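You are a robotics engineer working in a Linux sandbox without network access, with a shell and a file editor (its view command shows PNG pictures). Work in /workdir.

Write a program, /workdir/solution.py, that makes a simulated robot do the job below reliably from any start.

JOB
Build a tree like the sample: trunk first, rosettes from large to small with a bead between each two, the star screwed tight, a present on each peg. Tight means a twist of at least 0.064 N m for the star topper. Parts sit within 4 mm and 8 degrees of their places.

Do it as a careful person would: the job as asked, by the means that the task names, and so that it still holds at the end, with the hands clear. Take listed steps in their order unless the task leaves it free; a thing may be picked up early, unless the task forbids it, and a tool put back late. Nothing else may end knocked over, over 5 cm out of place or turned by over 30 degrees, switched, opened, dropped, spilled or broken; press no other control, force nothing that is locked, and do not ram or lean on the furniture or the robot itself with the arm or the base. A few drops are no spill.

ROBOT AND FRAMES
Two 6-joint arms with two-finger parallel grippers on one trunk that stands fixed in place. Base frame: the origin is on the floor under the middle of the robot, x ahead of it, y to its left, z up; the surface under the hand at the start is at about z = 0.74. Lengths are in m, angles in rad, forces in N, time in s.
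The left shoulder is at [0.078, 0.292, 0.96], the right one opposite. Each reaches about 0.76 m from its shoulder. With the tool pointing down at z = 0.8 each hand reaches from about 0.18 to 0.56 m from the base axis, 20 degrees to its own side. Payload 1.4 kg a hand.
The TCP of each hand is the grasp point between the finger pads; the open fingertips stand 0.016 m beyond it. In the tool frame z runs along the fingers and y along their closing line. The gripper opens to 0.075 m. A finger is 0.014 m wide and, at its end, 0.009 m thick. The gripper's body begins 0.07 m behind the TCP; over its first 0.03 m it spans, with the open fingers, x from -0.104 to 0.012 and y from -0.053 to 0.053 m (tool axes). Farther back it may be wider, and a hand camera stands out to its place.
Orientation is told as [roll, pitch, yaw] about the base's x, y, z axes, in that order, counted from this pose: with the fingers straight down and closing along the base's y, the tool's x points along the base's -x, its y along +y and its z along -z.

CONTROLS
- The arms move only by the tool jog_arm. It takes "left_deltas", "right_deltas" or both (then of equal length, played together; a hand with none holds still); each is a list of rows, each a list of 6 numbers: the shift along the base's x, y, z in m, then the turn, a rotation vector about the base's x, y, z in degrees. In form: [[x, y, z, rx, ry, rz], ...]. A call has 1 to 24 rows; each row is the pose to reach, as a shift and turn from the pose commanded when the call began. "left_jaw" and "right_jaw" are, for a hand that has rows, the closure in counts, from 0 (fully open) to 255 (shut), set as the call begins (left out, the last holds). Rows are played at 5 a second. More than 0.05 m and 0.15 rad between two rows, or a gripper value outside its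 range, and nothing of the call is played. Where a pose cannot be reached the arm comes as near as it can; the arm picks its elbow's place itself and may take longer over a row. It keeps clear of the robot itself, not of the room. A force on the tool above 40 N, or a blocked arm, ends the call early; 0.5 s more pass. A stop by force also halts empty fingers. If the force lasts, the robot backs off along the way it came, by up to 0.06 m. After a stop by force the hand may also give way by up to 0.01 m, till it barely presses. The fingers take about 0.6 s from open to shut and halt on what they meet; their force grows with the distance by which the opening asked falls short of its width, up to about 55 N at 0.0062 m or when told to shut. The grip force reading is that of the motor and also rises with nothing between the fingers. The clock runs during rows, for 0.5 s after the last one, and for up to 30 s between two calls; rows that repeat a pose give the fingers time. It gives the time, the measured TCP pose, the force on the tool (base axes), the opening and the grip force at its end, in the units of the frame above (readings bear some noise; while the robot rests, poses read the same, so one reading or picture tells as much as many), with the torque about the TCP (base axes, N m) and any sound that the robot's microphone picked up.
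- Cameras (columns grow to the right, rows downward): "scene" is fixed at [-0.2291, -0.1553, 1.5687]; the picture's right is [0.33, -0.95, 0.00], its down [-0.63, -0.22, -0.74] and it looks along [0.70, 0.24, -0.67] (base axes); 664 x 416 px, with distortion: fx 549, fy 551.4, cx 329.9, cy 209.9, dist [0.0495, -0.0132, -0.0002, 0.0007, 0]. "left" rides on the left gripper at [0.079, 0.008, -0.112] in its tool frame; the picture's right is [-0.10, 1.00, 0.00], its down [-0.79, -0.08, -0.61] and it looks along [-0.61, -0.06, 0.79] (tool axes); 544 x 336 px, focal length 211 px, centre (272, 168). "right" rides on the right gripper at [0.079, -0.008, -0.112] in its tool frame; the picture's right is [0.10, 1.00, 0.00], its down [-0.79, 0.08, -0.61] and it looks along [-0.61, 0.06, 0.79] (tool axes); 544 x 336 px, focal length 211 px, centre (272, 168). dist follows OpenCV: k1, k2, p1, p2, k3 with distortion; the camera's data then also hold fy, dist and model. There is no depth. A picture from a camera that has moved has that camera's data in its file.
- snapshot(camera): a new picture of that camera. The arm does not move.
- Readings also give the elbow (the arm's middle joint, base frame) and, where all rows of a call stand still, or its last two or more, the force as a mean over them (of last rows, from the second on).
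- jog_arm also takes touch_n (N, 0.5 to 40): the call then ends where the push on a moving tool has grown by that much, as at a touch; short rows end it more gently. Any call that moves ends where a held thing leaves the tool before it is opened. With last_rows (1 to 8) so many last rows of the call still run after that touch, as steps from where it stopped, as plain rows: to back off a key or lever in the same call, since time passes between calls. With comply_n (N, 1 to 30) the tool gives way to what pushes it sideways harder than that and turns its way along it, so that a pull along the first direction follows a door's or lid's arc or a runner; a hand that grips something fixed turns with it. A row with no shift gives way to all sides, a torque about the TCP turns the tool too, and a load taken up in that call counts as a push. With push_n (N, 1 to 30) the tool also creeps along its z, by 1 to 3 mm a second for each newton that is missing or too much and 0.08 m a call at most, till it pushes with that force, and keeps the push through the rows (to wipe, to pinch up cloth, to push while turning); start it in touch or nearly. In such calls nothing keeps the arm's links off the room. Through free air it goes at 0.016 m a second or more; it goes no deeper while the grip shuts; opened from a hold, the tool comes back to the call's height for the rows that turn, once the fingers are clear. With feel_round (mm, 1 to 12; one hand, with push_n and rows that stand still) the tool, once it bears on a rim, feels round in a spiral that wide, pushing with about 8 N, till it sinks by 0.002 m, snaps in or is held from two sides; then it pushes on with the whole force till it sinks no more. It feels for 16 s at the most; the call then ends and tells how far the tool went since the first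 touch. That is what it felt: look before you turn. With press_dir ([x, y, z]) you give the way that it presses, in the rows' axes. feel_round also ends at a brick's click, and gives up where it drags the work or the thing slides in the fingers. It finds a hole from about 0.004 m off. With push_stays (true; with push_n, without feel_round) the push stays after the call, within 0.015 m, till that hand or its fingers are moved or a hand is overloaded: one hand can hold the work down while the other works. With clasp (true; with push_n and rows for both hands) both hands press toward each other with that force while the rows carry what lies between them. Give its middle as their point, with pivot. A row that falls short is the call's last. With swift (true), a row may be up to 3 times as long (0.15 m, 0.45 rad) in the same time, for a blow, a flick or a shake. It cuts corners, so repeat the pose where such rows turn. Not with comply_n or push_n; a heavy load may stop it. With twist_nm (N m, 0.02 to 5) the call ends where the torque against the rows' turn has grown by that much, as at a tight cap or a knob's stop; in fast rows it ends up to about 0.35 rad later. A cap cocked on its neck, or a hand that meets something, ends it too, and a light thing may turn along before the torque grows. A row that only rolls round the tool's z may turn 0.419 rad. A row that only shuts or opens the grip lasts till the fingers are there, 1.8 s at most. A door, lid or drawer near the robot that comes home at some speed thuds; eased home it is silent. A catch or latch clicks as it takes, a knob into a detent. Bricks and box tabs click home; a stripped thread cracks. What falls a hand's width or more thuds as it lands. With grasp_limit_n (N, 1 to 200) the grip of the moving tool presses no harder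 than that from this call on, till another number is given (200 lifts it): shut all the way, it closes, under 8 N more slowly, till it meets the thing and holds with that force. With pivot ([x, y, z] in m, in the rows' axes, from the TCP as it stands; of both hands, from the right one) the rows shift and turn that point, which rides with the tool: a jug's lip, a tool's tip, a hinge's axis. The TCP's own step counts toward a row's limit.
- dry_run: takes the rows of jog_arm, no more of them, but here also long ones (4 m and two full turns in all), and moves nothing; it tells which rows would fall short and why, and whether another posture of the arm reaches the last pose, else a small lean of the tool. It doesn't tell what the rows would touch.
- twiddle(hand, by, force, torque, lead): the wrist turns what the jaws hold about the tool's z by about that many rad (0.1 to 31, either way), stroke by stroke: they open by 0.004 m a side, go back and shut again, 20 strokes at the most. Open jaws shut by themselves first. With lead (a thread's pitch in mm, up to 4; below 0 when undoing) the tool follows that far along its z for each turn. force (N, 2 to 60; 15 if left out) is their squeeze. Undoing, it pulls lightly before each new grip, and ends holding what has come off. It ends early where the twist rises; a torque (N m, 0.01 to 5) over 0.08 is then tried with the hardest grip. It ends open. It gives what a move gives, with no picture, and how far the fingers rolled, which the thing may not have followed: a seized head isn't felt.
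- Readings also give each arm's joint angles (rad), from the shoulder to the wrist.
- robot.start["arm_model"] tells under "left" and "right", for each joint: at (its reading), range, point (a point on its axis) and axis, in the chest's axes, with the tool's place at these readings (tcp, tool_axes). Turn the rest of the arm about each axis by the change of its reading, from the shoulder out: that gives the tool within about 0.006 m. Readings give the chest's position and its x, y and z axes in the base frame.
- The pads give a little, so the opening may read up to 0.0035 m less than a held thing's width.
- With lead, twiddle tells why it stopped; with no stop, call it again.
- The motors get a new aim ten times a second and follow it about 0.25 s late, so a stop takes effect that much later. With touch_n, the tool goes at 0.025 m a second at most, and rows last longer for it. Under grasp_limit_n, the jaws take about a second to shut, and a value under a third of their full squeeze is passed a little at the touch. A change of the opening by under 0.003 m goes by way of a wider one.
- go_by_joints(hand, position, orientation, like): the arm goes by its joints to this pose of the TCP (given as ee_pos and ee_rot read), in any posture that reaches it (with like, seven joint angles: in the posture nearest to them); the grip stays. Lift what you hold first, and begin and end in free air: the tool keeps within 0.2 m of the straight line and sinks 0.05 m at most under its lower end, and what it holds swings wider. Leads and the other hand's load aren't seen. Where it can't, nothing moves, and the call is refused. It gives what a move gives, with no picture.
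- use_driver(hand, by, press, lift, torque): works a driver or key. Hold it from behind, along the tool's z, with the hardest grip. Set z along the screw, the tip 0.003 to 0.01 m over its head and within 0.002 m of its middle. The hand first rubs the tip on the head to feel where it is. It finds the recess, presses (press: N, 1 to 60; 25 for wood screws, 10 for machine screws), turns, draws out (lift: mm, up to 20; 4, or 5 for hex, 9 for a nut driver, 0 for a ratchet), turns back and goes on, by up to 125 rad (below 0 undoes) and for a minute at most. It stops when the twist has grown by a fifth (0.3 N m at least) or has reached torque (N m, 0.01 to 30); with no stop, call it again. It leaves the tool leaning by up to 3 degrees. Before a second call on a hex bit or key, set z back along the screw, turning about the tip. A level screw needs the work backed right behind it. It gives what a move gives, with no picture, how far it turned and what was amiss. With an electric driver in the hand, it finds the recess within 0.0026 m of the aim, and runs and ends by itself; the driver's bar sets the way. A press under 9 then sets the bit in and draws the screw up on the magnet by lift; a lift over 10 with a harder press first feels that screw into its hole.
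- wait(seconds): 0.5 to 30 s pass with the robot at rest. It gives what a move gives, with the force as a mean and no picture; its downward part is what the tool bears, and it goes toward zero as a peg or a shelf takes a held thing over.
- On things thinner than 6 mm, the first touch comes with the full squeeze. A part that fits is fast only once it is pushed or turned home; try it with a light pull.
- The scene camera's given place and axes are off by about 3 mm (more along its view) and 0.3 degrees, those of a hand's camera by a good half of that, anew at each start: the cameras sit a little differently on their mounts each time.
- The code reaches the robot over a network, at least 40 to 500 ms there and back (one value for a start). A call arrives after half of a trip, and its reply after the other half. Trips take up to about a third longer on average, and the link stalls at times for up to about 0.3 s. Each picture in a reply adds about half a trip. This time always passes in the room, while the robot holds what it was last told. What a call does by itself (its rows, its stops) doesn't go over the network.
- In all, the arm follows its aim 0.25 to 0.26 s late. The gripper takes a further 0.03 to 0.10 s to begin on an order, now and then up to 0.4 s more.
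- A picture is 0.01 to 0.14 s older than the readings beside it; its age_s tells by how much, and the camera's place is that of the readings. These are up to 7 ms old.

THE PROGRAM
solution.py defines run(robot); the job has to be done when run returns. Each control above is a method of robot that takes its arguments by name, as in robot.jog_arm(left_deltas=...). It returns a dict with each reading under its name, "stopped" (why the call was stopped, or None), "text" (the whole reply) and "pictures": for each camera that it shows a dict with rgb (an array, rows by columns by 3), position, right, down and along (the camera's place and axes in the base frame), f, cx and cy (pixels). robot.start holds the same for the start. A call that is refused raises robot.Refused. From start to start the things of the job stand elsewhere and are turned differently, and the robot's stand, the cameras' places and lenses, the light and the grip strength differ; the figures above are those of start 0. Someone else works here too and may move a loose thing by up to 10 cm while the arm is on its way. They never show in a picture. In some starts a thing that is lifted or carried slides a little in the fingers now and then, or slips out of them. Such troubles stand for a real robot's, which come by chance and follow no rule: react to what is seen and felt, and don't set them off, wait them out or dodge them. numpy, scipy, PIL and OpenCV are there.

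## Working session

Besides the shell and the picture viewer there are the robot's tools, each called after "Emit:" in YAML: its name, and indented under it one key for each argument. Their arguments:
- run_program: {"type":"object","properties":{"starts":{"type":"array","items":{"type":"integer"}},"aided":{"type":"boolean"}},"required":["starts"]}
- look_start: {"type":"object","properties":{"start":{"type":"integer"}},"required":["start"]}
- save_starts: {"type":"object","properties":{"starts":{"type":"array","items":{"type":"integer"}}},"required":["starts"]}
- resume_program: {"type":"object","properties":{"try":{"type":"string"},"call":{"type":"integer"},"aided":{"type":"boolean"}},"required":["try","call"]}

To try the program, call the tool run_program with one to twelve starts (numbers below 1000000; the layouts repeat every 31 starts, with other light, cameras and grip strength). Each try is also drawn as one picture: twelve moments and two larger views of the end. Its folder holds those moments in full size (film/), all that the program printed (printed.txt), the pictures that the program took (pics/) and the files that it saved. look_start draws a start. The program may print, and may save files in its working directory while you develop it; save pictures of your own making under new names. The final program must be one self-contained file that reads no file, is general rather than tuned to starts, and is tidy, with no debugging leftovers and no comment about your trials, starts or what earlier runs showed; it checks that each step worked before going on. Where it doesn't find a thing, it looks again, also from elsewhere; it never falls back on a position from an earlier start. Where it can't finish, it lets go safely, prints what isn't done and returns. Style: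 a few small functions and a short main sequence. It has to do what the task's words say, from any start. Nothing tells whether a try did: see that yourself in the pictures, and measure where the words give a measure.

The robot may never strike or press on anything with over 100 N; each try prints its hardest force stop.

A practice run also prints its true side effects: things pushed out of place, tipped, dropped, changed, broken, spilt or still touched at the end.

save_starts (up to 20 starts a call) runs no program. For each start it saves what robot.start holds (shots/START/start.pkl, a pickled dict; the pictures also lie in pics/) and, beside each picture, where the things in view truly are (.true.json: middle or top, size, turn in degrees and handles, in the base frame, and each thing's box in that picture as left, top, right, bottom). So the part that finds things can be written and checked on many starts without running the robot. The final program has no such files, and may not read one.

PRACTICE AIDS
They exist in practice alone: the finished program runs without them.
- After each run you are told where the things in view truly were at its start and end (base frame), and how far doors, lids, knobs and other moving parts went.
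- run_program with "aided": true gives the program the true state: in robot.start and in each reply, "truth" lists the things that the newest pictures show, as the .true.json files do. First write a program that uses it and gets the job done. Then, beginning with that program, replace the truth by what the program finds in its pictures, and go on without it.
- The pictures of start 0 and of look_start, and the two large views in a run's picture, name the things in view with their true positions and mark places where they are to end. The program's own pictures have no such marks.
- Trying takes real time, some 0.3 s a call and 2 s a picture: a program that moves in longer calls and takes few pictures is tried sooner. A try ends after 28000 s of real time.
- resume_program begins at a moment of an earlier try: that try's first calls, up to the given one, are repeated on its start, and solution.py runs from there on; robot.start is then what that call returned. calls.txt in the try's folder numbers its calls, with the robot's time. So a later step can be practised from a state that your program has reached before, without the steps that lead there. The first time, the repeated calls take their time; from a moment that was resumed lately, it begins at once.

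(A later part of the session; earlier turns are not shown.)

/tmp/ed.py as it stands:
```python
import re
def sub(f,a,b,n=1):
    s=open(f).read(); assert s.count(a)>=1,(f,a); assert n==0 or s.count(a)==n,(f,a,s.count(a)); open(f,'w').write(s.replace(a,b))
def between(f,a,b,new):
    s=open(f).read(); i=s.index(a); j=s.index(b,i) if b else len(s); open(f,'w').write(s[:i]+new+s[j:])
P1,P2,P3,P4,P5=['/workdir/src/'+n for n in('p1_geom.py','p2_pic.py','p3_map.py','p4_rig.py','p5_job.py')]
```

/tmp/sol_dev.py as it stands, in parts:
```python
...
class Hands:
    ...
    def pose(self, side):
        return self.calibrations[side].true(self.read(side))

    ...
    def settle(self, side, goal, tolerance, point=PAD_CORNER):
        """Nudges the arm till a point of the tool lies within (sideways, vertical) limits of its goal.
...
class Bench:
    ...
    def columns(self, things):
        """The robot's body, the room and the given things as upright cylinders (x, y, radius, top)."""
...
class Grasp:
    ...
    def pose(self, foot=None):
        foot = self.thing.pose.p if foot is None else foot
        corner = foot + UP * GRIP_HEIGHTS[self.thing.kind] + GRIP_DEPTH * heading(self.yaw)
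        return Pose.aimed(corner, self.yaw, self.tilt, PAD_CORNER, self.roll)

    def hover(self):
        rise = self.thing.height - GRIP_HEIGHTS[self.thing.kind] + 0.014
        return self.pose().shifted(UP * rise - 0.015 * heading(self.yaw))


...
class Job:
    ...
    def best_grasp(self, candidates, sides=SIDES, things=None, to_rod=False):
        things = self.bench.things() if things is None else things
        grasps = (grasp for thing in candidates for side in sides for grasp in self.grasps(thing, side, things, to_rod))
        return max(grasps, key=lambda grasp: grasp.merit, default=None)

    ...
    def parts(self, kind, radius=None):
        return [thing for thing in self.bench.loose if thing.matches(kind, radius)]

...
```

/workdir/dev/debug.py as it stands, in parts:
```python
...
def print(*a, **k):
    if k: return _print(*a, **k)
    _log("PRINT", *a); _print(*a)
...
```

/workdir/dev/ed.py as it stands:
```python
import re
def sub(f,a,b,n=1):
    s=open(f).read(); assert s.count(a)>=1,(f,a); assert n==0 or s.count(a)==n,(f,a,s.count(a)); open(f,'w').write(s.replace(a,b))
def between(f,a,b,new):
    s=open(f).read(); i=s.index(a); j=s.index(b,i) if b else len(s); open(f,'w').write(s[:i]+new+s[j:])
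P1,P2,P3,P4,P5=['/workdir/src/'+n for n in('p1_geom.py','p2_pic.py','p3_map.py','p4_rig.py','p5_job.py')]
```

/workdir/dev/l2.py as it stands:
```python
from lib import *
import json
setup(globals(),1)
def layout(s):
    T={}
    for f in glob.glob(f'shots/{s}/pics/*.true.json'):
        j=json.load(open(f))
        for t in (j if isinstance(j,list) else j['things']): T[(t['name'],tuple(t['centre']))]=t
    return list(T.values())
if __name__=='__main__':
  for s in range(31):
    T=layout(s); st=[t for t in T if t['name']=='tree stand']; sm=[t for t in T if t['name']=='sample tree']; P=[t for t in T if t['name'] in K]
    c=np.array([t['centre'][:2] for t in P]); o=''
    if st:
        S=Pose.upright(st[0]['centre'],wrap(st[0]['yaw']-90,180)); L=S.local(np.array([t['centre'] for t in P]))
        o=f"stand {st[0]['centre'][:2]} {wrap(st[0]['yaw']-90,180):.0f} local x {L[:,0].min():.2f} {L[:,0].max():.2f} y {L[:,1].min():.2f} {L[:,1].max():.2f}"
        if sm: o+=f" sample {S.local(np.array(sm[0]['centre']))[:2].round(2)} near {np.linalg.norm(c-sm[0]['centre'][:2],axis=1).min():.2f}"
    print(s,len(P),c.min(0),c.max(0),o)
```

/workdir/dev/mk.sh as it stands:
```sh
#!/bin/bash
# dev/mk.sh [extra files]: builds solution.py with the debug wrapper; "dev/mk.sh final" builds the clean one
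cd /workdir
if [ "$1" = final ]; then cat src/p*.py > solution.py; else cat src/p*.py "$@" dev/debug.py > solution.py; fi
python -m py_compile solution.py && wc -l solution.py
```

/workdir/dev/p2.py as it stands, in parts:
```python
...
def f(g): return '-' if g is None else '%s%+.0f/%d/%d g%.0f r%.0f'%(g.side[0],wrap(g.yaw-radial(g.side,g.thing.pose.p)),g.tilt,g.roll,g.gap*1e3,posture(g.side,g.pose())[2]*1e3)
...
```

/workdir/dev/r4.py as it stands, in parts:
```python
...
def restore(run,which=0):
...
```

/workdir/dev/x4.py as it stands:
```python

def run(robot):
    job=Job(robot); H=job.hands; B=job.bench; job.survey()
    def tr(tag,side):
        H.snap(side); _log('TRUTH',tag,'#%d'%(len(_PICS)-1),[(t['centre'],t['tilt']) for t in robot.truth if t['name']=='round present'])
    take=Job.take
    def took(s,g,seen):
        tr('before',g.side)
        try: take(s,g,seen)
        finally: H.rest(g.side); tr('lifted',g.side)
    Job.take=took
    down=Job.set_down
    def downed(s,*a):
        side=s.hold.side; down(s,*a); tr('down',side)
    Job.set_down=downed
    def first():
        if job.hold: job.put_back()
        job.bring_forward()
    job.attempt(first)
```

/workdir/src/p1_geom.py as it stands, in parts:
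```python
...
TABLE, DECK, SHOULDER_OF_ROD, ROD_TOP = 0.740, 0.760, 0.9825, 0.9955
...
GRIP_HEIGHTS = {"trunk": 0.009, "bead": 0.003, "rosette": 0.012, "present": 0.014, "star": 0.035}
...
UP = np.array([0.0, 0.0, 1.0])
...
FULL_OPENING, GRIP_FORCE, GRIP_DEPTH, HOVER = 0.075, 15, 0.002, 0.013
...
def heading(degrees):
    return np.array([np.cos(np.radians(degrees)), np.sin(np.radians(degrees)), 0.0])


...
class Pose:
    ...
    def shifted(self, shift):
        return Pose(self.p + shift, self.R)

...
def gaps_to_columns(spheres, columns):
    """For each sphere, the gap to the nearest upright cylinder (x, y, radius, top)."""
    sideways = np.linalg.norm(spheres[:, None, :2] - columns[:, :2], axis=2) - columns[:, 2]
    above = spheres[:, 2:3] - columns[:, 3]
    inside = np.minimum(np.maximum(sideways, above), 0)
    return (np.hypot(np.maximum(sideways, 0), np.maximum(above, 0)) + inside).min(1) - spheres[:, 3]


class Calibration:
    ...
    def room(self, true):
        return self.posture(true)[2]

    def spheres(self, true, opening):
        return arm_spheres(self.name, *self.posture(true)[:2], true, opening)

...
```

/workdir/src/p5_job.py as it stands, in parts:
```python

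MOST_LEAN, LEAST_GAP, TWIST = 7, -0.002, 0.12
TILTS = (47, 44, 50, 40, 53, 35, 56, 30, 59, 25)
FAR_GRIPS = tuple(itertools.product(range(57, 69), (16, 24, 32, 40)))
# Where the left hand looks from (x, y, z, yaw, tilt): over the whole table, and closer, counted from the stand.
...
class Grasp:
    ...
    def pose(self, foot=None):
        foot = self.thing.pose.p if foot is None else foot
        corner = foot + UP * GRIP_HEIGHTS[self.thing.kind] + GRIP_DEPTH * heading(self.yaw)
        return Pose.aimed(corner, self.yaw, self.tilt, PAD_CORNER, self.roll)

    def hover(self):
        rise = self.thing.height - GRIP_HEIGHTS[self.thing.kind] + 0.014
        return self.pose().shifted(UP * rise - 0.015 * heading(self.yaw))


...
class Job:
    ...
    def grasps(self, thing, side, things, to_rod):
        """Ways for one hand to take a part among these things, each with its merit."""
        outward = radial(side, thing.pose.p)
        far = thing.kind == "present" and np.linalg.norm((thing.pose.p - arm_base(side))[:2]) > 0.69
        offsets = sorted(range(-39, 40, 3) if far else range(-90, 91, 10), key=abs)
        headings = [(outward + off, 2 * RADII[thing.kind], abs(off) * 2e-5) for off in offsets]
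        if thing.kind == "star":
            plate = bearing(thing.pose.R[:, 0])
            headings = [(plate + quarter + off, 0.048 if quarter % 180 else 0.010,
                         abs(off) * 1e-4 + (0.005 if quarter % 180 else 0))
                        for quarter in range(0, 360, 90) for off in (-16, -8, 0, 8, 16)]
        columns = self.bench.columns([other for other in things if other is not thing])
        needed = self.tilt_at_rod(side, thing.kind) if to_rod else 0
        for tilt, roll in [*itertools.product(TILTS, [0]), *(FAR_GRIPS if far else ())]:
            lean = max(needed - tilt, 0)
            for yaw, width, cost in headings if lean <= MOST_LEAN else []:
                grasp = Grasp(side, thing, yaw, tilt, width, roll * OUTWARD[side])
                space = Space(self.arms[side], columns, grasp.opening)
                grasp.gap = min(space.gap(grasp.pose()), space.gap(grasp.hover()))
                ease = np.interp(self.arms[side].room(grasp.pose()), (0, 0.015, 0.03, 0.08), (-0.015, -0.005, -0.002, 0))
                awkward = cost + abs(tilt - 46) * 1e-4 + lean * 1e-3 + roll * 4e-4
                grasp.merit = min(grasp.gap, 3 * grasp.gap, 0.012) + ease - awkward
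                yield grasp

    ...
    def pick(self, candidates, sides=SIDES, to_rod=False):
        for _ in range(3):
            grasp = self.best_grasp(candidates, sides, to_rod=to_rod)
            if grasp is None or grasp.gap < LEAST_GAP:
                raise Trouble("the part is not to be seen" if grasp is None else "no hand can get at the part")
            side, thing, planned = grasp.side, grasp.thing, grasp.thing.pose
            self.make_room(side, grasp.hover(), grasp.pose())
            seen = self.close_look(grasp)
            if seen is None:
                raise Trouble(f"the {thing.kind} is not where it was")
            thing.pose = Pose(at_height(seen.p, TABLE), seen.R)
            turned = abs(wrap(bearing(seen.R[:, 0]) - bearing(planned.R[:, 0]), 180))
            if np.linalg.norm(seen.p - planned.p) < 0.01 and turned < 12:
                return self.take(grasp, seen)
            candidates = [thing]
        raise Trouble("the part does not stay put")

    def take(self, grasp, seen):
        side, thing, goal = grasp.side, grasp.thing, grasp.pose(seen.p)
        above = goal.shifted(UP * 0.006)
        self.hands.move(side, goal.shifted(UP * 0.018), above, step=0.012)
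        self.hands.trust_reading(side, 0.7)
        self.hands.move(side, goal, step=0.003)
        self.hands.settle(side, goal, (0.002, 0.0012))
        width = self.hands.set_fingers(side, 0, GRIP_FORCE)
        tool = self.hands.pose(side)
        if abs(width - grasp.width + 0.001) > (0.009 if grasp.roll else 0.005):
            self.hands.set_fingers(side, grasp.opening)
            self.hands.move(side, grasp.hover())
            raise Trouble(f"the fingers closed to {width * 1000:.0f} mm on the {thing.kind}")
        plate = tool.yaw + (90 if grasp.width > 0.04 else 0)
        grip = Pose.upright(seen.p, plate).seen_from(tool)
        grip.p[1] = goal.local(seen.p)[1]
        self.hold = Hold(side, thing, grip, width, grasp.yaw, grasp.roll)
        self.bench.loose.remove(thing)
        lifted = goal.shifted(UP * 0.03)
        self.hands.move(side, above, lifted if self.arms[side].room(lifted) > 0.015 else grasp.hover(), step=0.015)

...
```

```bash
cd /workdir; cat > /tmp/e7.py <<'E'
import sys; sys.path.insert(0,'/tmp')
from ed import *
sub(P5,'''        corner = foot + UP * GRIP_HEIGHTS[self.thing.kind] + GRIP_DEPTH * heading(self.yaw)
''','''        corner = foot + UP * (GRIP_HEIGHTS[self.thing.kind] + (0.002 if self.roll else 0)) + GRIP_DEPTH * heading(self.yaw)
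''')
sub(P5,"return self.pose().shifted(UP * rise - 0.015 * heading(self.yaw))","return self.pose().shifted(UP * rise - 0.015 * heading(self.yaw - self.roll))")
sub(P5,"(16, 24, 32, 40)))","(16, 22, 28, 35)))")
sub(P5,"lean * 1e-3 + roll * 4e-4","lean * 1e-3 + (0.012 + roll * 1e-4 if roll else 0)")
sub(P5,"7, -0.002, 0.12","7, -0.005, 0.12")
sub(P5,"            if np.linalg.norm(seen.p - planned.p) < 0.01 and turned < 12:","            if np.linalg.norm(seen.p - planned.p) < 0.01 and turned < 12 and self.arms[side].room(grasp.pose(seen.p)) > 0.001:")
sub(P5,"self.hands.settle(side, goal, (0.002, 0.0012))","self.hands.settle(side, goal, (0.0025, 0.003) if thing.height > 0.02 else (0.002, 0.0012))")
E
python /tmp/e7.py; cat > dev/r6.py <<'E'
from r4 import *
for run,pos in (('024_start5',(.720,-.006)),('024_start5',(.724,.0)),('024_start36',(.7305,.002)),('024_start36',(.726,-.005)),('024_start67',(.727,.001))):
    J=restore(run); B=J.bench
    t=min(J.parts('present'),key=lambda t:abs(t.pose.p[1]+.005)); t.pose.p[:2]=pos
    print(f(J.best_grasp([[x for x in J.parts('present') if x is not t][0]])),end=' || ')
    things=[x for x in B.loose if x.kind!='present']; cols=B.columns(things)
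    g=J.best_grasp([t],things=things); o=[]
    for P in (g.pose(),g.hover()):
        S=J.arms[g.side].spheres(P,g.opening); c=gaps_to_columns(S,cols); o+=['| room %.1f table %.1f'%(J.arms[g.side].room(P)*1e3,((S[6:,2]-S[6:,3]).min()-TABLE)*1e3),'col',c.argmin(),'%.1f'%(c.min()*1e3)]
    print(f(g),*o)
E
OMP_NUM_THREADS=1 python dev/r6.py; dev/mk.sh dev/x4.py; (OMP_NUM_THREADS=1 nohup python dev/sim.py > /tmp/sim_all.txt 2>&1 &)
```

```text
l-15/53/0 g14 r6 || r+12/60/-22 g4 r10 | room 4.3 table 4.0 col 5 4.2 | room 17.9 table 34.0 col 17 4.2
l-15/53/0 g14 r6 || l-24/61/28 g0 r2 | room 15.2 table 5.1 col 4 0.8 | room 24.8 table 35.1 col 14 0.4
l-12/53/0 g11 r4 || l-21/63/28 g-0 r4 | room 14.8 table -0.1 col 4 -0.2 | room 26.1 table 29.9 col 14 0.2
l-12/53/0 g11 r4 || r+9/61/-22 g1 r7 | room 4.5 table 1.4 col 37 2.5 | room 18.8 table 31.4 col 21 3.5
l-15/53/0 g14 r3 || l-27/60/22 g4 r-9 | room 5.9 table 4.0 col 4 4.3 | room 15.6 table 34.0 col 14 5.3
1675 solution.py
```

```bash
cd /workdir; cat /tmp/sim_all.txt | tail -80; ps aux | grep sim.py | head; wc -l src/*.py
```

```text
agent     2316  0.0  0.0   4320  2664 ?        S    17:10   0:00 grep sim.py
  295 src/p1_geom.py
  248 src/p2_pic.py
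  224 src/p3_map.py
  183 src/p4_rig.py
  632 src/p5_job.py
 1582 total
```

```bash
cd /workdir; cat src/p1_geom.py
```

```text
"""Builds the paper tree: trunk, rosettes and beads on the rod, the star on top, presents on the pegs."""
import functools
import itertools
from dataclasses import dataclass

import cv2
import numpy as np
from scipy.optimize import least_squares
from scipy.spatial.transform import Rotation

# The work, in metres. Heights of the stand count from the floor, those of parts from their foot.
TABLE, DECK, SHOULDER_OF_ROD, ROD_TOP = 0.740, 0.760, 0.9825, 0.9955
PEG_OFFSET, PEG_HEIGHT, STAR_MIDDLE = 0.088, 0.010, 0.043
ROSETTE_RADII, PAPER_RIM, PAPER_TOP = (0.070, 0.061, 0.052, 0.043, 0.034, 0.026), 0.006, 0.010
RADII = {"trunk": 0.015, "bead": 0.011, "rosette": 0.0105, "present": 0.014, "star": 0.025}
HEIGHTS = {"trunk": 0.028, "bead": 0.016, "rosette": 0.019, "present": 0.030, "star": 0.069}
GRIP_HEIGHTS = {"trunk": 0.009, "bead": 0.003, "rosette": 0.012, "present": 0.014, "star": 0.035}
PATCH_HEIGHTS = {"trunk": 0.014, "bead": 0.008, "rosette": 0.014, "present": -0.004, "star": 0.035}
PATCH_AREAS = {"trunk": 10e-4, "bead": 3.7e-4, "rosette": 3.8e-4, "present": 3.1e-4, "star": 13e-4}
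TREE = [("trunk", RADII["trunk"]),
        *[part for radius in ROSETTE_RADII for part in (("rosette", radius), ("bead", RADII["bead"]))][:-1],
        ("star", RADII["star"])]
PARTS = TREE + [("present", RADII["present"])] * 2
WALL_FROM_STAND, NEAREST_WALL = 0.505, 0.385

# The robot. Points on the hand are given in the tool's axes.
SIDES = ("left", "right")
OTHER = {"left": "right", "right": "left"}
OUTWARD = {"left": 1, "right": -1}
UP = np.array([0.0, 0.0, 1.0])
TOOL_DOWN = np.diag([-1.0, 1.0, -1.0])
UPPER_ARM, FOREARM, FOREARM_BEND, WRIST_DROP = 0.264, 0.2522, 0.2402, 0.0740
WRIST, WRIST_RANGE = np.array([-0.044, 0.0, -0.166]), np.array([1.536, 1.536, 2.059])
PAD_CORNER = np.array([0.0042, 0.0, 0.016])
CAMERA = np.array([0.079, 0.0, -0.112])
FULL_OPENING, GRIP_FORCE, GRIP_DEPTH, HOVER = 0.075, 15, 0.002, 0.013
STEPS_BACK = ((.05, 0, 0), (.12, 0, 0), (.02, .06, 0), (.07, .06, 0), (.03, .12, 0), (.14, .10, 0),
              (.03, .02, .025), (.03, .02, -.025), (.04, .08, .04), (.04, .08, -.04))


def unit(v):
    return v / np.linalg.norm(v, axis=-1, keepdims=True)


def cross(a, b):
    return np.array([a[1] * b[2] - a[2] * b[1], a[2] * b[0] - a[0] * b[2], a[0] * b[1] - a[1] * b[0]])


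def turn(vector):
    return cv2.Rodrigues(np.asarray(vector, float))[0]


def turn_vector(matrix):
    return Rotation.from_matrix(matrix).as_rotvec()


def heading(degrees):
    return np.array([np.cos(np.radians(degrees)), np.sin(np.radians(degrees)), 0.0])


def bearing(v):
    return np.degrees(np.arctan2(v[1], v[0]))


def wrap(angle, period=360.0):
    return (angle + period / 2) % period - period / 2


def at_height(point, z):
    return np.array([point[0], point[1], z])


@dataclass
class Pose:
    p: np.ndarray
    R: np.ndarray

    @staticmethod
    def aimed(point, yaw, tilt, local=np.zeros(3), roll=0.0):
        """Fingers heading `yaw` and raised by `tilt` from straight down, with tool point `local` at `point`."""
        R = turn(UP * np.radians(yaw)) @ turn([0, -np.radians(tilt), 0]) @ TOOL_DOWN @ turn(UP * np.radians(roll))
        return Pose(point - R @ local, R)

    @staticmethod
    def upright(foot, yaw=0.0):
        return Pose(np.array(foot, float), turn(UP * np.radians(yaw)))

    @property
    def yaw(self):
        return bearing(self.R[:, 1]) - 90

    @property
    def tilt(self):
        return np.degrees(np.arctan2(-self.R[2, 0], -self.R[2, 2]))

    def world(self, local):
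        return local @ self.R.T + self.p

    def local(self, world):
        return (world - self.p) @ self.R

    def shifted(self, shift):
        return Pose(self.p + shift, self.R)

    def turned(self, vector, pivot):
        R = turn(vector)
        return Pose(pivot + R @ (self.p - pivot), R @ self.R)

    def carrying(self, other):
        return Pose(self.world(other.p), self.R @ other.R)

    def seen_from(self, other):
        return Pose(other.local(self.p), other.R.T @ self.R)

    def toward(self, goal, share):
        return Pose(self.p + (goal.p - self.p) * share, turn(turn_vector(goal.R @ self.R.T) * share) @ self.R)

    def steps_to(self, goal, shift, angle):
        w = turn_vector(goal.R @ self.R.T)
        n = int(max(1, np.ceil(np.linalg.norm(goal.p - self.p) / shift), np.ceil(np.linalg.norm(w) / angle)))
        return [Pose(self.p + (goal.p - self.p) * k / n, turn(w * k / n) @ self.R) for k in range(1, n + 1)]


def arm_base(side):
    return np.array([0.06, 0.3 * OUTWARD[side], 0.96])


def radial(side, point):
    """The heading from an arm's first joint to a point."""
    return bearing(point - arm_base(side))


def posture(side, pose, offsets=np.zeros(3)):
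    """Points and axes of the six joints for a tool pose, and the room (m) left to the nearest limit.

    `offsets` is how far the wrist's joints truly stand from their readings."""
    base, wrist, along = arm_base(side), pose.world(WRIST), pose.R[:, 2]
    out = unit(at_height(wrist - base, 0))
    across = cross(UP, out)
    ahead = unit(cross(along, across))
    shoulder, bend = base + 0.02 * out, wrist + WRIST_DROP * cross(ahead, across)
    span = bend - shoulder
    length = np.linalg.norm(span)
    opening = np.arccos(np.clip((UPPER_ARM ** 2 + length ** 2 - FOREARM ** 2) / (2 * UPPER_ARM * length), -1, 1))
    rise = np.arctan2(span[2], span @ out) + opening
    elbow = shoulder + UPPER_ARM * (np.cos(rise) * out + np.sin(rise) * UP)
    slope = np.arctan2((bend - elbow)[2], (bend - elbow) @ out) - FOREARM_BEND
    pitch = slope - np.arctan2(ahead[2], ahead @ out) + np.pi / 2
    roll = np.arctan2(pose.R[:, 1] @ ahead, -pose.R[:, 0] @ ahead)
    angles = min(*(WRIST_RANGE - np.abs([pitch, np.arcsin(along @ across), roll] - offsets)), 3.0 - rise)
    room = min(UPPER_ARM + FOREARM - length, length - 0.10, 0.15 * angles, (wrist - base) @ out - 0.08)
    points = np.array([base, shoulder, elbow, bend, wrist, wrist])
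    return points, np.array([UP, across, across, across, ahead, along]), room


def paced(side, start, goal, depth=4):
    """Splits a step where it bends or straightens a nearly straight elbow, which the readings follow only slowly."""
    slack = [UPPER_ARM + FOREARM - np.linalg.norm(np.subtract(*posture(side, end)[0][[1, 3]])) for end in (start, goal)]
    if depth == 0 or np.ptp(slack) < 15 * max(min(slack), 0.005) ** 2:
        return [goal]
    middle = start.toward(goal, 0.5)
    return paced(side, start, middle, depth - 1) + paced(side, middle, goal, depth - 1)


def hand_spheres(side, opening):
    """Spheres (x, y, z, radius) in the tool's axes; the first six are the ends of the fingers."""
    finger = [(-.001, .002, .011, .005), (-.004, .005, -.004, .009), (-.008, .007, -.030, .015), (-.004, .007, -.056, .016),
              (-.034, .007, -.048, .017), (-.062, .007, -.060, .016), (-.089, .008, -.062, .016)]
    fingers = [(x, s * (y + opening / 2), z, r) for x, y, z, r in finger for s in (-1, 1)]
    body = [(x, y, -.084, .017) for x in (-.090, -.068, -.046, -.023, -.001) for y in (-.035, -.012, .012, .035)]
    motor = [(-.044, 0, z, .034) for z in (-.12, -.15, -.18)]
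    camera = [(.084, .008 * OUTWARD[side], -.119, .018), (.050, 0, -.130, .012), (.020, 0, -.140, .012)]
    return np.array(fingers + body + motor + camera)


def arm_spheres(side, joints, axes, pose, opening):
    local = hand_spheres(side, opening)
    links = np.vstack([np.linspace(joints[2], joints[3], 7), joints[4] + 0.055 * axes[4]])
    return np.vstack([np.c_[pose.world(local[:, :3]), local[:, 3]], np.c_[links, np.full(len(links), 0.04)]])


def gaps_to_columns(spheres, columns):
    """For each sphere, the gap to the nearest upright cylinder (x, y, radius, top)."""
    sideways = np.linalg.norm(spheres[:, None, :2] - columns[:, :2], axis=2) - columns[:, 2]
    above = spheres[:, 2:3] - columns[:, 3]
    inside = np.minimum(np.maximum(sideways, above), 0)
    return (np.hypot(np.maximum(sideways, 0), np.maximum(above, 0)) + inside).min(1) - spheres[:, 3]


class Calibration:
    """How a hand and a camera truly lie: six joint offsets, a shift of the arm, and the camera's seat."""
    SPREAD = np.r_[np.radians([.5, .6, .6, 2.2, 2.2, 2.2]), [.004] * 3, .0015, .0015, .003, np.radians([.25] * 3)]

    def __init__(self, name):
        self.name, self.values, self.shift = name, np.zeros(15), np.zeros(3)

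    def set(self, values, pictures):
        self.values, self.shift = values, np.zeros(3)
        if self.name in SIDES:
            rest = Pose.aimed(arm_base(self.name) + [0.24, 0, 0], 0, 0)
            self.shift = values[6:9] + rest.p - self.true(rest).p
        for picture in pictures:
            if picture.name == self.name:
                self.correct(picture)

    def true(self, read):
        points, axes, _ = posture(self.name, read)
        for point, axis, offset in zip(points[::-1], axes[::-1], self.values[5::-1]):
            read = read.turned(axis * offset, point)
        return read.shifted(self.shift)

    def reading(self, true):
        read = true
        for _ in range(3):
            read = read.carrying(true.seen_from(self.true(read)))
        return read

    def posture(self, true):
        points, axes, room = posture(self.name, true.shifted(-self.shift), self.values[3:6])
        return points + self.shift, axes, room

    def room(self, true):
        return self.posture(true)[2]

    def spheres(self, true, opening):
        return arm_spheres(self.name, *self.posture(true)[:2], true, opening)

    def correct(self, picture):
        picture.pose = picture.read.carrying(Pose(self.values[9:12], turn(self.values[12:])))
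        if self.name in SIDES:
            picture.tool = self.true(picture.read_tool)
            picture.pose = picture.tool.carrying(picture.pose.seen_from(picture.read_tool))
        return picture


@dataclass
class Space:
    """What one arm has to keep clear of, and what its hand is like meanwhile."""
    arm: Calibration
    columns: np.ndarray
    opening: float
    load: np.ndarray = None
    other_arm: np.ndarray = None

    def gap(self, pose):
        """The least gap round the arm at a pose; far below zero where it can't get there."""
        joints, axes, room = self.arm.posture(pose)
        if room < 0.004:
            return room - 0.1
        spheres = arm_spheres(self.arm.name, joints, axes, pose, self.opening)
        least = (spheres[6:, 2] - spheres[6:, 3]).min() - TABLE
        if self.load is not None:
            spheres = np.vstack([spheres, np.c_[pose.world(self.load[:, :3]), self.load[:, 3]]])
        if self.other_arm is not None:
            apart = np.linalg.norm(spheres[:, None, :3] - self.other_arm[:, :3], axis=2)
            least = min(least, (apart - spheres[:, 3:] - self.other_arm[:, 3]).min() - 0.03)
        return min(least, gaps_to_columns(spheres, self.columns).min())

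    def route(self, start, goal):
        """The shortest way by at most two via poses that widens its margin as it leaves its ends."""
        base, sign = arm_base(self.arm.name), OUTWARD[self.arm.name]
        if self.gap(start) < 0:
            for lifted in (start.shifted(UP * up) for up in np.arange(0.01, 0.1, 0.01)):
                way = self.gap(lifted) > 0.002 and self.route(lifted, goal)
                if way:
                    return [lifted, *way]
        vias = [end.shifted(UP * up - heading(end.yaw) * back + end.R[:, 1] * aside) for end in (start, goal)
                for up, back, aside in STEPS_BACK]
        vias += [Pose.aimed(at_height(base + radius * heading(sign * yaw), z), sign * yaw, np.clip(goal.tilt, 25, 50))
                 for yaw in range(-60, 31, 15) for radius in (.31, .38, .46) for z in (.88, .97, 1.07)]
        nodes = [start, goal, *vias]
        ends = [(end.p, max(self.gap(end), 0)) for end in (start, goal)]
        lengths = np.array([[np.linalg.norm(a.p - b.p) + 0.15 * np.linalg.norm(a.R - b.R) for b in nodes] for a in nodes])

        @functools.cache
        def gaps(a, b):
            """Along a leg: the gap that there is and the one that is wanted."""
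            found = [(1.0, 0.0)]
            for pose in nodes[a].steps_to(nodes[b], 0.02, 0.1)[:-1 if b == 1 else None]:
                found.append((self.gap(pose), min(0.035, *(gap + 0.2 * np.linalg.norm(pose.p - p) for p, gap in ends))))
                if found[-1][0] < -0.006:
                    break
            return found

        @functools.cache
        def clear(leg, share, allowance):
            return all(gap >= share * wanted - allowance for gap, wanted in gaps(*leg))

        inner = [k for k in range(2, len(nodes)) if self.gap(nodes[k]) > 0.005]
        ways = [(0, *via, 1) for count in range(3) for via in itertools.permutations(inner, count)]
        ways.sort(key=lambda way: lengths[way[:-1], way[1:]].sum() + 0.05 * len(way))
        for margin, way in itertools.product(((0.85, 0.0003), (0.55, 0.001), (0.3, 0.0015), (0.2, 0.006)), ways):
            if all(clear(leg, *margin) for leg in (way[:2], way[-2:], way[1:3]) if len(leg) == 2):
                return [nodes[k] for k in way[1:]]
        return None
```

```bash
cd /workdir; cat src/p2_pic.py
```

```text
# Hue range (degrees) and least saturation of each material, in log ratios of red, green and blue.
COLOURS = {"red": (-15, 22, 0.40), "brown": (22, 50, 0.17), "wood": (48, 76, 0.17),
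           "gold": (62, 92, 0.40), "brass": (52, 92, 0.22), "green": (112, 178, 0.22)}


class Picture:
    """One camera picture with white-balanced colour classes and the camera's pose."""

    def __init__(self, name, data, tool=None, opening=0.0):
        self.name, self.tool, self.read_tool, self.opening = name, tool, tool, opening
        rgb = data["rgb"].astype(np.float32)
        axes = np.column_stack([data["right"], data["down"], data["along"]])
        self.read = self.pose = Pose(np.array(data["position"]), Rotation.from_matrix(axes).as_matrix())
        self.f = np.array([data["f"], data.get("fy", data["f"])])
        self.centre = np.array([data["cx"], data["cy"]]) - 0.5
        self.dist = np.array(data.get("dist", np.zeros(5)), float)
        logs = np.log(rgb + 6)
        ratios = logs[..., :2] - logs[..., 1:]
        plain = (rgb.min(2) > 70) & (rgb.max(2) < 250)
        ratios -= np.median(ratios[plain], axis=0)
        self.saturation = np.hypot(ratios[..., 0], ratios[..., 1])
        self.hue = np.degrees(np.arctan2(ratios[..., 1], ratios[..., 0]))
        self.light = rgb.mean(2) / np.median(rgb[plain])
        self.linear = (rgb / 255) ** 2.2
        self.shares = {"dark": np.clip((0.55 - self.light) * 5 + 0.5, 0, 1) * (self.saturation < 0.2)}

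    def colour(self, *names):
        """How much each pixel looks like one of these materials, from 0 to 1."""
        for name in set(names) - set(self.shares):
            low, high, least = COLOURS[name]
            self.shares[name] = (np.clip(np.minimum(self.hue - low, high - self.hue) / 8 + 0.5, 0, 1)
                                 * np.clip((self.saturation / least - 1) * 1.5 + 0.5, 0, 1) * (self.light > 0.05))
        return np.minimum(sum(self.shares[name] for name in names), 1).astype(np.float32)

    def project(self, points, pose=None):
        local = (pose or self.pose).local(points)
        flat = local[..., :2] / np.maximum(local[..., 2:], 1e-3)
        r2 = (flat ** 2).sum(-1, keepdims=True)
        return flat * (1 + self.dist[0] * r2 + self.dist[1] * r2 ** 2) * self.f + self.centre

    def rays(self, pixels):
        flat = (np.asarray(pixels, float) - self.centre) / self.f
        r2 = (flat ** 2).sum(-1, keepdims=True)
        flat = flat / (1 + self.dist[0] * r2 + self.dist[1] * r2 ** 2)
        return unit(np.concatenate([flat, np.ones_like(r2)], axis=-1)) @ self.pose.R.T

    def on_plane(self, pixels, z):
        rays = self.rays(pixels)
        return self.pose.p + rays * (z - self.pose.p[2]) / np.minimum(rays[..., 2:], -1e-3)

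    def scale(self, point):
        """Pixels per metre at a point."""
        return self.f[0] / max(self.pose.local(point)[2], 1e-3)

    def shows(self, points, margin=3):
        pixels = self.project(points)
        return ((pixels > margin) & (pixels < np.array(self.light.shape[::-1]) - 1 - margin)).all(-1)


def sample(image, pixels):
    pixels = np.asarray(pixels, np.float32)
    flat = pixels.reshape(-1, pixels.shape[-2], 2)
    values = cv2.remap(image.astype(np.float32), flat[..., 0], flat[..., 1], cv2.INTER_LINEAR)
    return values.reshape(pixels.shape[:-1] + image.shape[2:])


@dataclass
class Shape:
    """A union of convex pieces with its colours; `shown` is the range of heights where its outline can be trusted."""
    colours: tuple
    pieces: list
    shown: tuple = (-1.0, 1.0)


def lathe(*profile):
    angles = np.linspace(0, 2 * np.pi, 40, endpoint=False)
    return np.array([(r * np.cos(a), r * np.sin(a), z) for r, z in profile for a in angles])


def star_arm(degrees):
    corners = [(0, 0), (0.0143, degrees - 36), (0.026, degrees), (0.0143, degrees + 36)]
    return np.array([(r * np.sin(np.radians(a)), y, STAR_MIDDLE + r * np.cos(np.radians(a)))
                     for r, a in corners for y in (-0.005, 0.005)])


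def fingertip(sign):
    corners = [(.0042, 0, 0), (.0042, .002, 0), (-.0058, 0, 0), (-.0058, .002, 0),
               (.0057, 0, -.02), (.0057, .006, -.02), (-.0258, 0, -.02), (-.0258, .006, -.02)]
    return Shape(("dark",), [np.array(corners) * [1, sign, 1]], (-0.014, 1))


SHAPES = {
    "trunk": Shape(("brown",), [lathe((.0148, 0), (.0148, .028))]),
    "bead": Shape(("red",), [lathe((.0078, 0), (.0096, .002), (.0107, .005), (.0108, .008),
                                   (.0107, .011), (.0096, .014), (.0078, .016))]),
    "rosette": Shape(("brass", "brown"), [lathe((.0103, .009), (.0103, .019))], (.011, 1)),
    "present": Shape(("red", "brown", "gold"), [lathe((.014, 0), (.014, .024))]),
    "star": Shape(("brass",), [lathe((.0118, 0), (.0118, .0083), (.0056, .0168)), lathe((.0056, .01), (.0056, .03)),
                               *map(star_arm, range(0, 360, 72))]),
    "star's foot": Shape(("brass",), [lathe((.0118, 0), (.0118, .0083), (.0056, .0168))], (-1, .015)),
    "peg": Shape(("wood",), [lathe((.004, -PEG_HEIGHT), (.004, 0))]),
}


def bare_rod(bare_from):
    """The rod down from its tip, as far as no part covers it; on a full rod, the thread with the last hub."""
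    shoulder, end = SHOULDER_OF_ROD - ROD_TOP, max(bare_from - ROD_TOP, -0.11)
    thread = lathe((.0028, shoulder), (.0028, 0))
    if end > shoulder - 0.005:
        return Shape(("wood", "brass", "brown"), [thread, lathe((.0103, end - .01), (.0103, end))], (end - 0.008, 1))
    return Shape(("wood", "brass"), [thread, lathe((.004, end), (.004, shoulder))], (end + 0.004, 1))


def outline(picture, shape, pose, spacing=1.5):
    """Points on the silhouette in the shape's own axes, and their outward normals in the picture."""
    rims = []
    for piece in shape.pieces:
        hull = cv2.convexHull(picture.project(pose.world(piece)).astype(np.float32), returnPoints=False)[:, 0]
        rim = piece[np.r_[hull, hull[0]]]
        rims.append((rim, picture.project(pose.world(rim)).astype(np.float32)))
    points, normals = [], []
    for rim, pixels in rims:
        edges = np.diff(pixels, axis=0)
        run = np.r_[0, np.cumsum(np.linalg.norm(edges, axis=1))]
        marks = np.arange(spacing / 2, run[-1], max(spacing, run[-1] / 400))
        here = np.column_stack([np.interp(marks, run, column) for column in rim.T])
        keep = (here[:, 2] > shape.shown[0]) & (here[:, 2] < shape.shown[1]) & picture.shows(pose.world(here))
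        for other in (other for _, other in rims if other is not pixels):
            keep &= np.array([cv2.pointPolygonTest(other, pixel, True) < -0.3
                              for pixel in picture.project(pose.world(here)).tolist()], bool)
        points.append(here[keep])
        normals.append(unit(edges[np.searchsorted(run, marks[keep]) - 1, ::-1] * [1, -1]))
    return np.vstack(points), np.vstack(normals)


def find_edges(picture, member, pixels, normals, reach):
    """Along each normal: how far off the material's edge lies, to a fraction of a pixel, and how clear it is."""
    steps = np.arange(-reach - 2, reach + 2.01, 0.5)
    values = sample(member, pixels[:, None] + steps[:, None] * normals[:, None])
    windows = np.lib.stride_tricks.sliding_window_view(values, 9, axis=1)
    contrast = windows[..., :4].mean(2) - windows[..., 5:].mean(2)
    best = np.argmax(contrast - 0.02 * np.abs(steps[4:-4]), axis=1)
    offset, clear = steps[4:-4][best], contrast[np.arange(len(best)), best]
    for _ in range(2):
        line = pixels[:, None] + (offset[:, None] + np.linspace(-2, 2, 17))[..., None] * normals[:, None]
        colours = sample(picture.linear, line)
        jump = colours[:, 0] - colours[:, -1]
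        inside = ((colours - colours[:, -1:]) * jump[:, None]).sum(2) / ((jump ** 2).sum(1, keepdims=True) + 1e-6)
        offset = offset + np.clip(4 * np.clip(inside, 0, 1).mean(1) - 2, -1, 1)
    strength = np.linalg.norm(colours[:, 0] ** 0.45 - colours[:, -1] ** 0.45, axis=1)
    return offset, np.clip(clear, 0, 1) * np.clip(strength / 0.12, 0, 1), line[:, -1]


@dataclass
class Fit:
    pose: Pose
    support: float


def fit_shape(picture, shape, pose, rise=0.02, depth=0.0, lean=0.0, reach=3.0, behind=None):
    """Fits the outline by shifting it across the view; `rise`, `depth` and `lean` are the spreads it is allowed.

    Its support is the share of the outline borne out, leaving aside what the colour `behind` covers."""
    member = picture.colour(*shape.colours)
    view = unit(pose.p - picture.pose.p)
    side = unit(cross(view, pose.R[:, 2]))
    moves = np.array([side, cross(side, view), view])
    spread = np.array([0.02, rise, depth + 1e-7, lean + 1e-7])

    def moved(state):
        return Pose(pose.p + state[:3] @ moves, turn(view * state[3]) @ pose.R)

    state, support = np.zeros(4), 0.0
    for search in (reach, 2.0, 1.5):
        points, normals = outline(picture, shape, moved(state))
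        if len(points) < 6:
            return Fit(pose, 0.0)
        pixels = picture.project(moved(state).world(points))
        miss, clear, beyond = find_edges(picture, member, pixels, normals, search)
        shown = sample(picture.colour(behind), beyond) < 0.4 if behind else np.ones(len(points))
        slopes = np.column_stack([((picture.project(moved(state + nudge).world(points)) - pixels) * normals).sum(1)
                                  for nudge in np.eye(4) * 1e-4]) / 1e-4
        step = np.zeros(4)
        for width in (search, 1.0, 0.5, 0.5):
            weights = shown * clear ** 2 / (1 + ((miss - slopes @ step) / width) ** 2) ** 2 / 0.4 ** 2
            step = np.linalg.solve(slopes.T * weights @ slopes + np.diag(spread ** -2.0),
                                   slopes.T @ (weights * miss) - state / spread ** 2)
        state = state + step
        borne_out = (clear > 0.35) & (np.abs(miss - slopes @ step) < 0.9)
        support = np.sum(borne_out * shown) / max(shown.sum(), 0.3 * len(points))
    return Fit(moved(state), support)


def search_shape(picture, shape, pose, radius, rise=None, behind=None):
    """The place across the view, within a radius, where the picture holds most of a blob of this shape."""
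    pieces = [picture.project(pose.world(piece)) for piece in shape.pieces]
    reach = int(radius * picture.scale(pose.p)) + 1
    low = np.floor(np.vstack(pieces).min(0)).astype(int) - 4
    size = np.ceil(np.vstack(pieces).max(0)).astype(int) + 4 - low
    if size.max() > 600 or reach > 300:
        return Fit(pose, 0.0)
    body = np.zeros(size[::-1], np.uint8)
    for pixels in pieces:
        cv2.fillConvexPoly(body, cv2.convexHull(np.round((pixels - low) * 8).astype(np.int32)), 1, shift=3)

    def match(image, pattern):
        window = cv2.warpAffine(image, np.float32(np.c_[np.eye(2), reach - low]), tuple(size + 2 * reach))
        return cv2.matchTemplate(window, pattern.astype(np.float32), cv2.TM_CCORR).ravel() / body.sum()

    scores = match(picture.colour(*shape.colours), 1.6 * body - 0.6 * cv2.dilate(body, np.ones((7, 7), np.uint8)))
    if behind:
        scores += match(picture.colour(behind), 0.5 * body)
    shifts = np.stack(np.meshgrid(*[np.arange(-reach, reach + 1)] * 2), axis=-1).reshape(-1, 2)
    up = unit(picture.project(pose.p + UP * 0.001) - picture.project(pose.p))
    far = ((shifts @ [up[1], -up[0]]) ** 2 + (shifts @ up * radius / (rise or radius)) ** 2) / reach ** 2
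    best = np.argmax(scores - 0.1 * far)
    ray = picture.rays(picture.project(pose.p) + shifts[best])
    return Fit(Pose(picture.pose.p + ray * np.linalg.norm(pose.p - picture.pose.p), pose.R), scores[best])


def locate(picture, shape, pose, radius, rise=None, behind=None, **freedom):
    start = search_shape(picture, shape, pose, radius, rise, behind).pose
    return fit_shape(picture, shape, start, rise or radius, behind=behind, **freedom)


def triangulate(pictures, points, level):
    """The point where the cameras' rays through these points meet, at about the given height."""
    rows, values = [UP / 0.003], [level / 0.003]
    for picture, point in zip(pictures, points):
        view = unit(point - picture.pose.p)
        side = unit(cross(view, UP))
        rows += [side / 0.0008, cross(side, view) / 0.0005]
        values += [row @ point for row in rows[-2:]]
    return np.linalg.lstsq(np.array(rows), np.array(values), rcond=None)[0]


def find_standing(pictures, shape, pose):
    """The pose of a part that stands on the table near this one, by both pictures or else by one; or None."""
    for used, least in ((pictures, 0.5), (pictures[:1], 0.7), (pictures[1:], 0.7)):
        found = pose
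        for radius in 0.025, 0.004:
            fits = [locate(picture, shape, found, radius) for picture in used]
            found = Pose(triangulate(used, [fit.pose.p for fit in fits], TABLE), pose.R)
        if min(fit.support for fit in fits) > least and abs(found.p[2] - TABLE) < 0.009:
            return found
    return None
```

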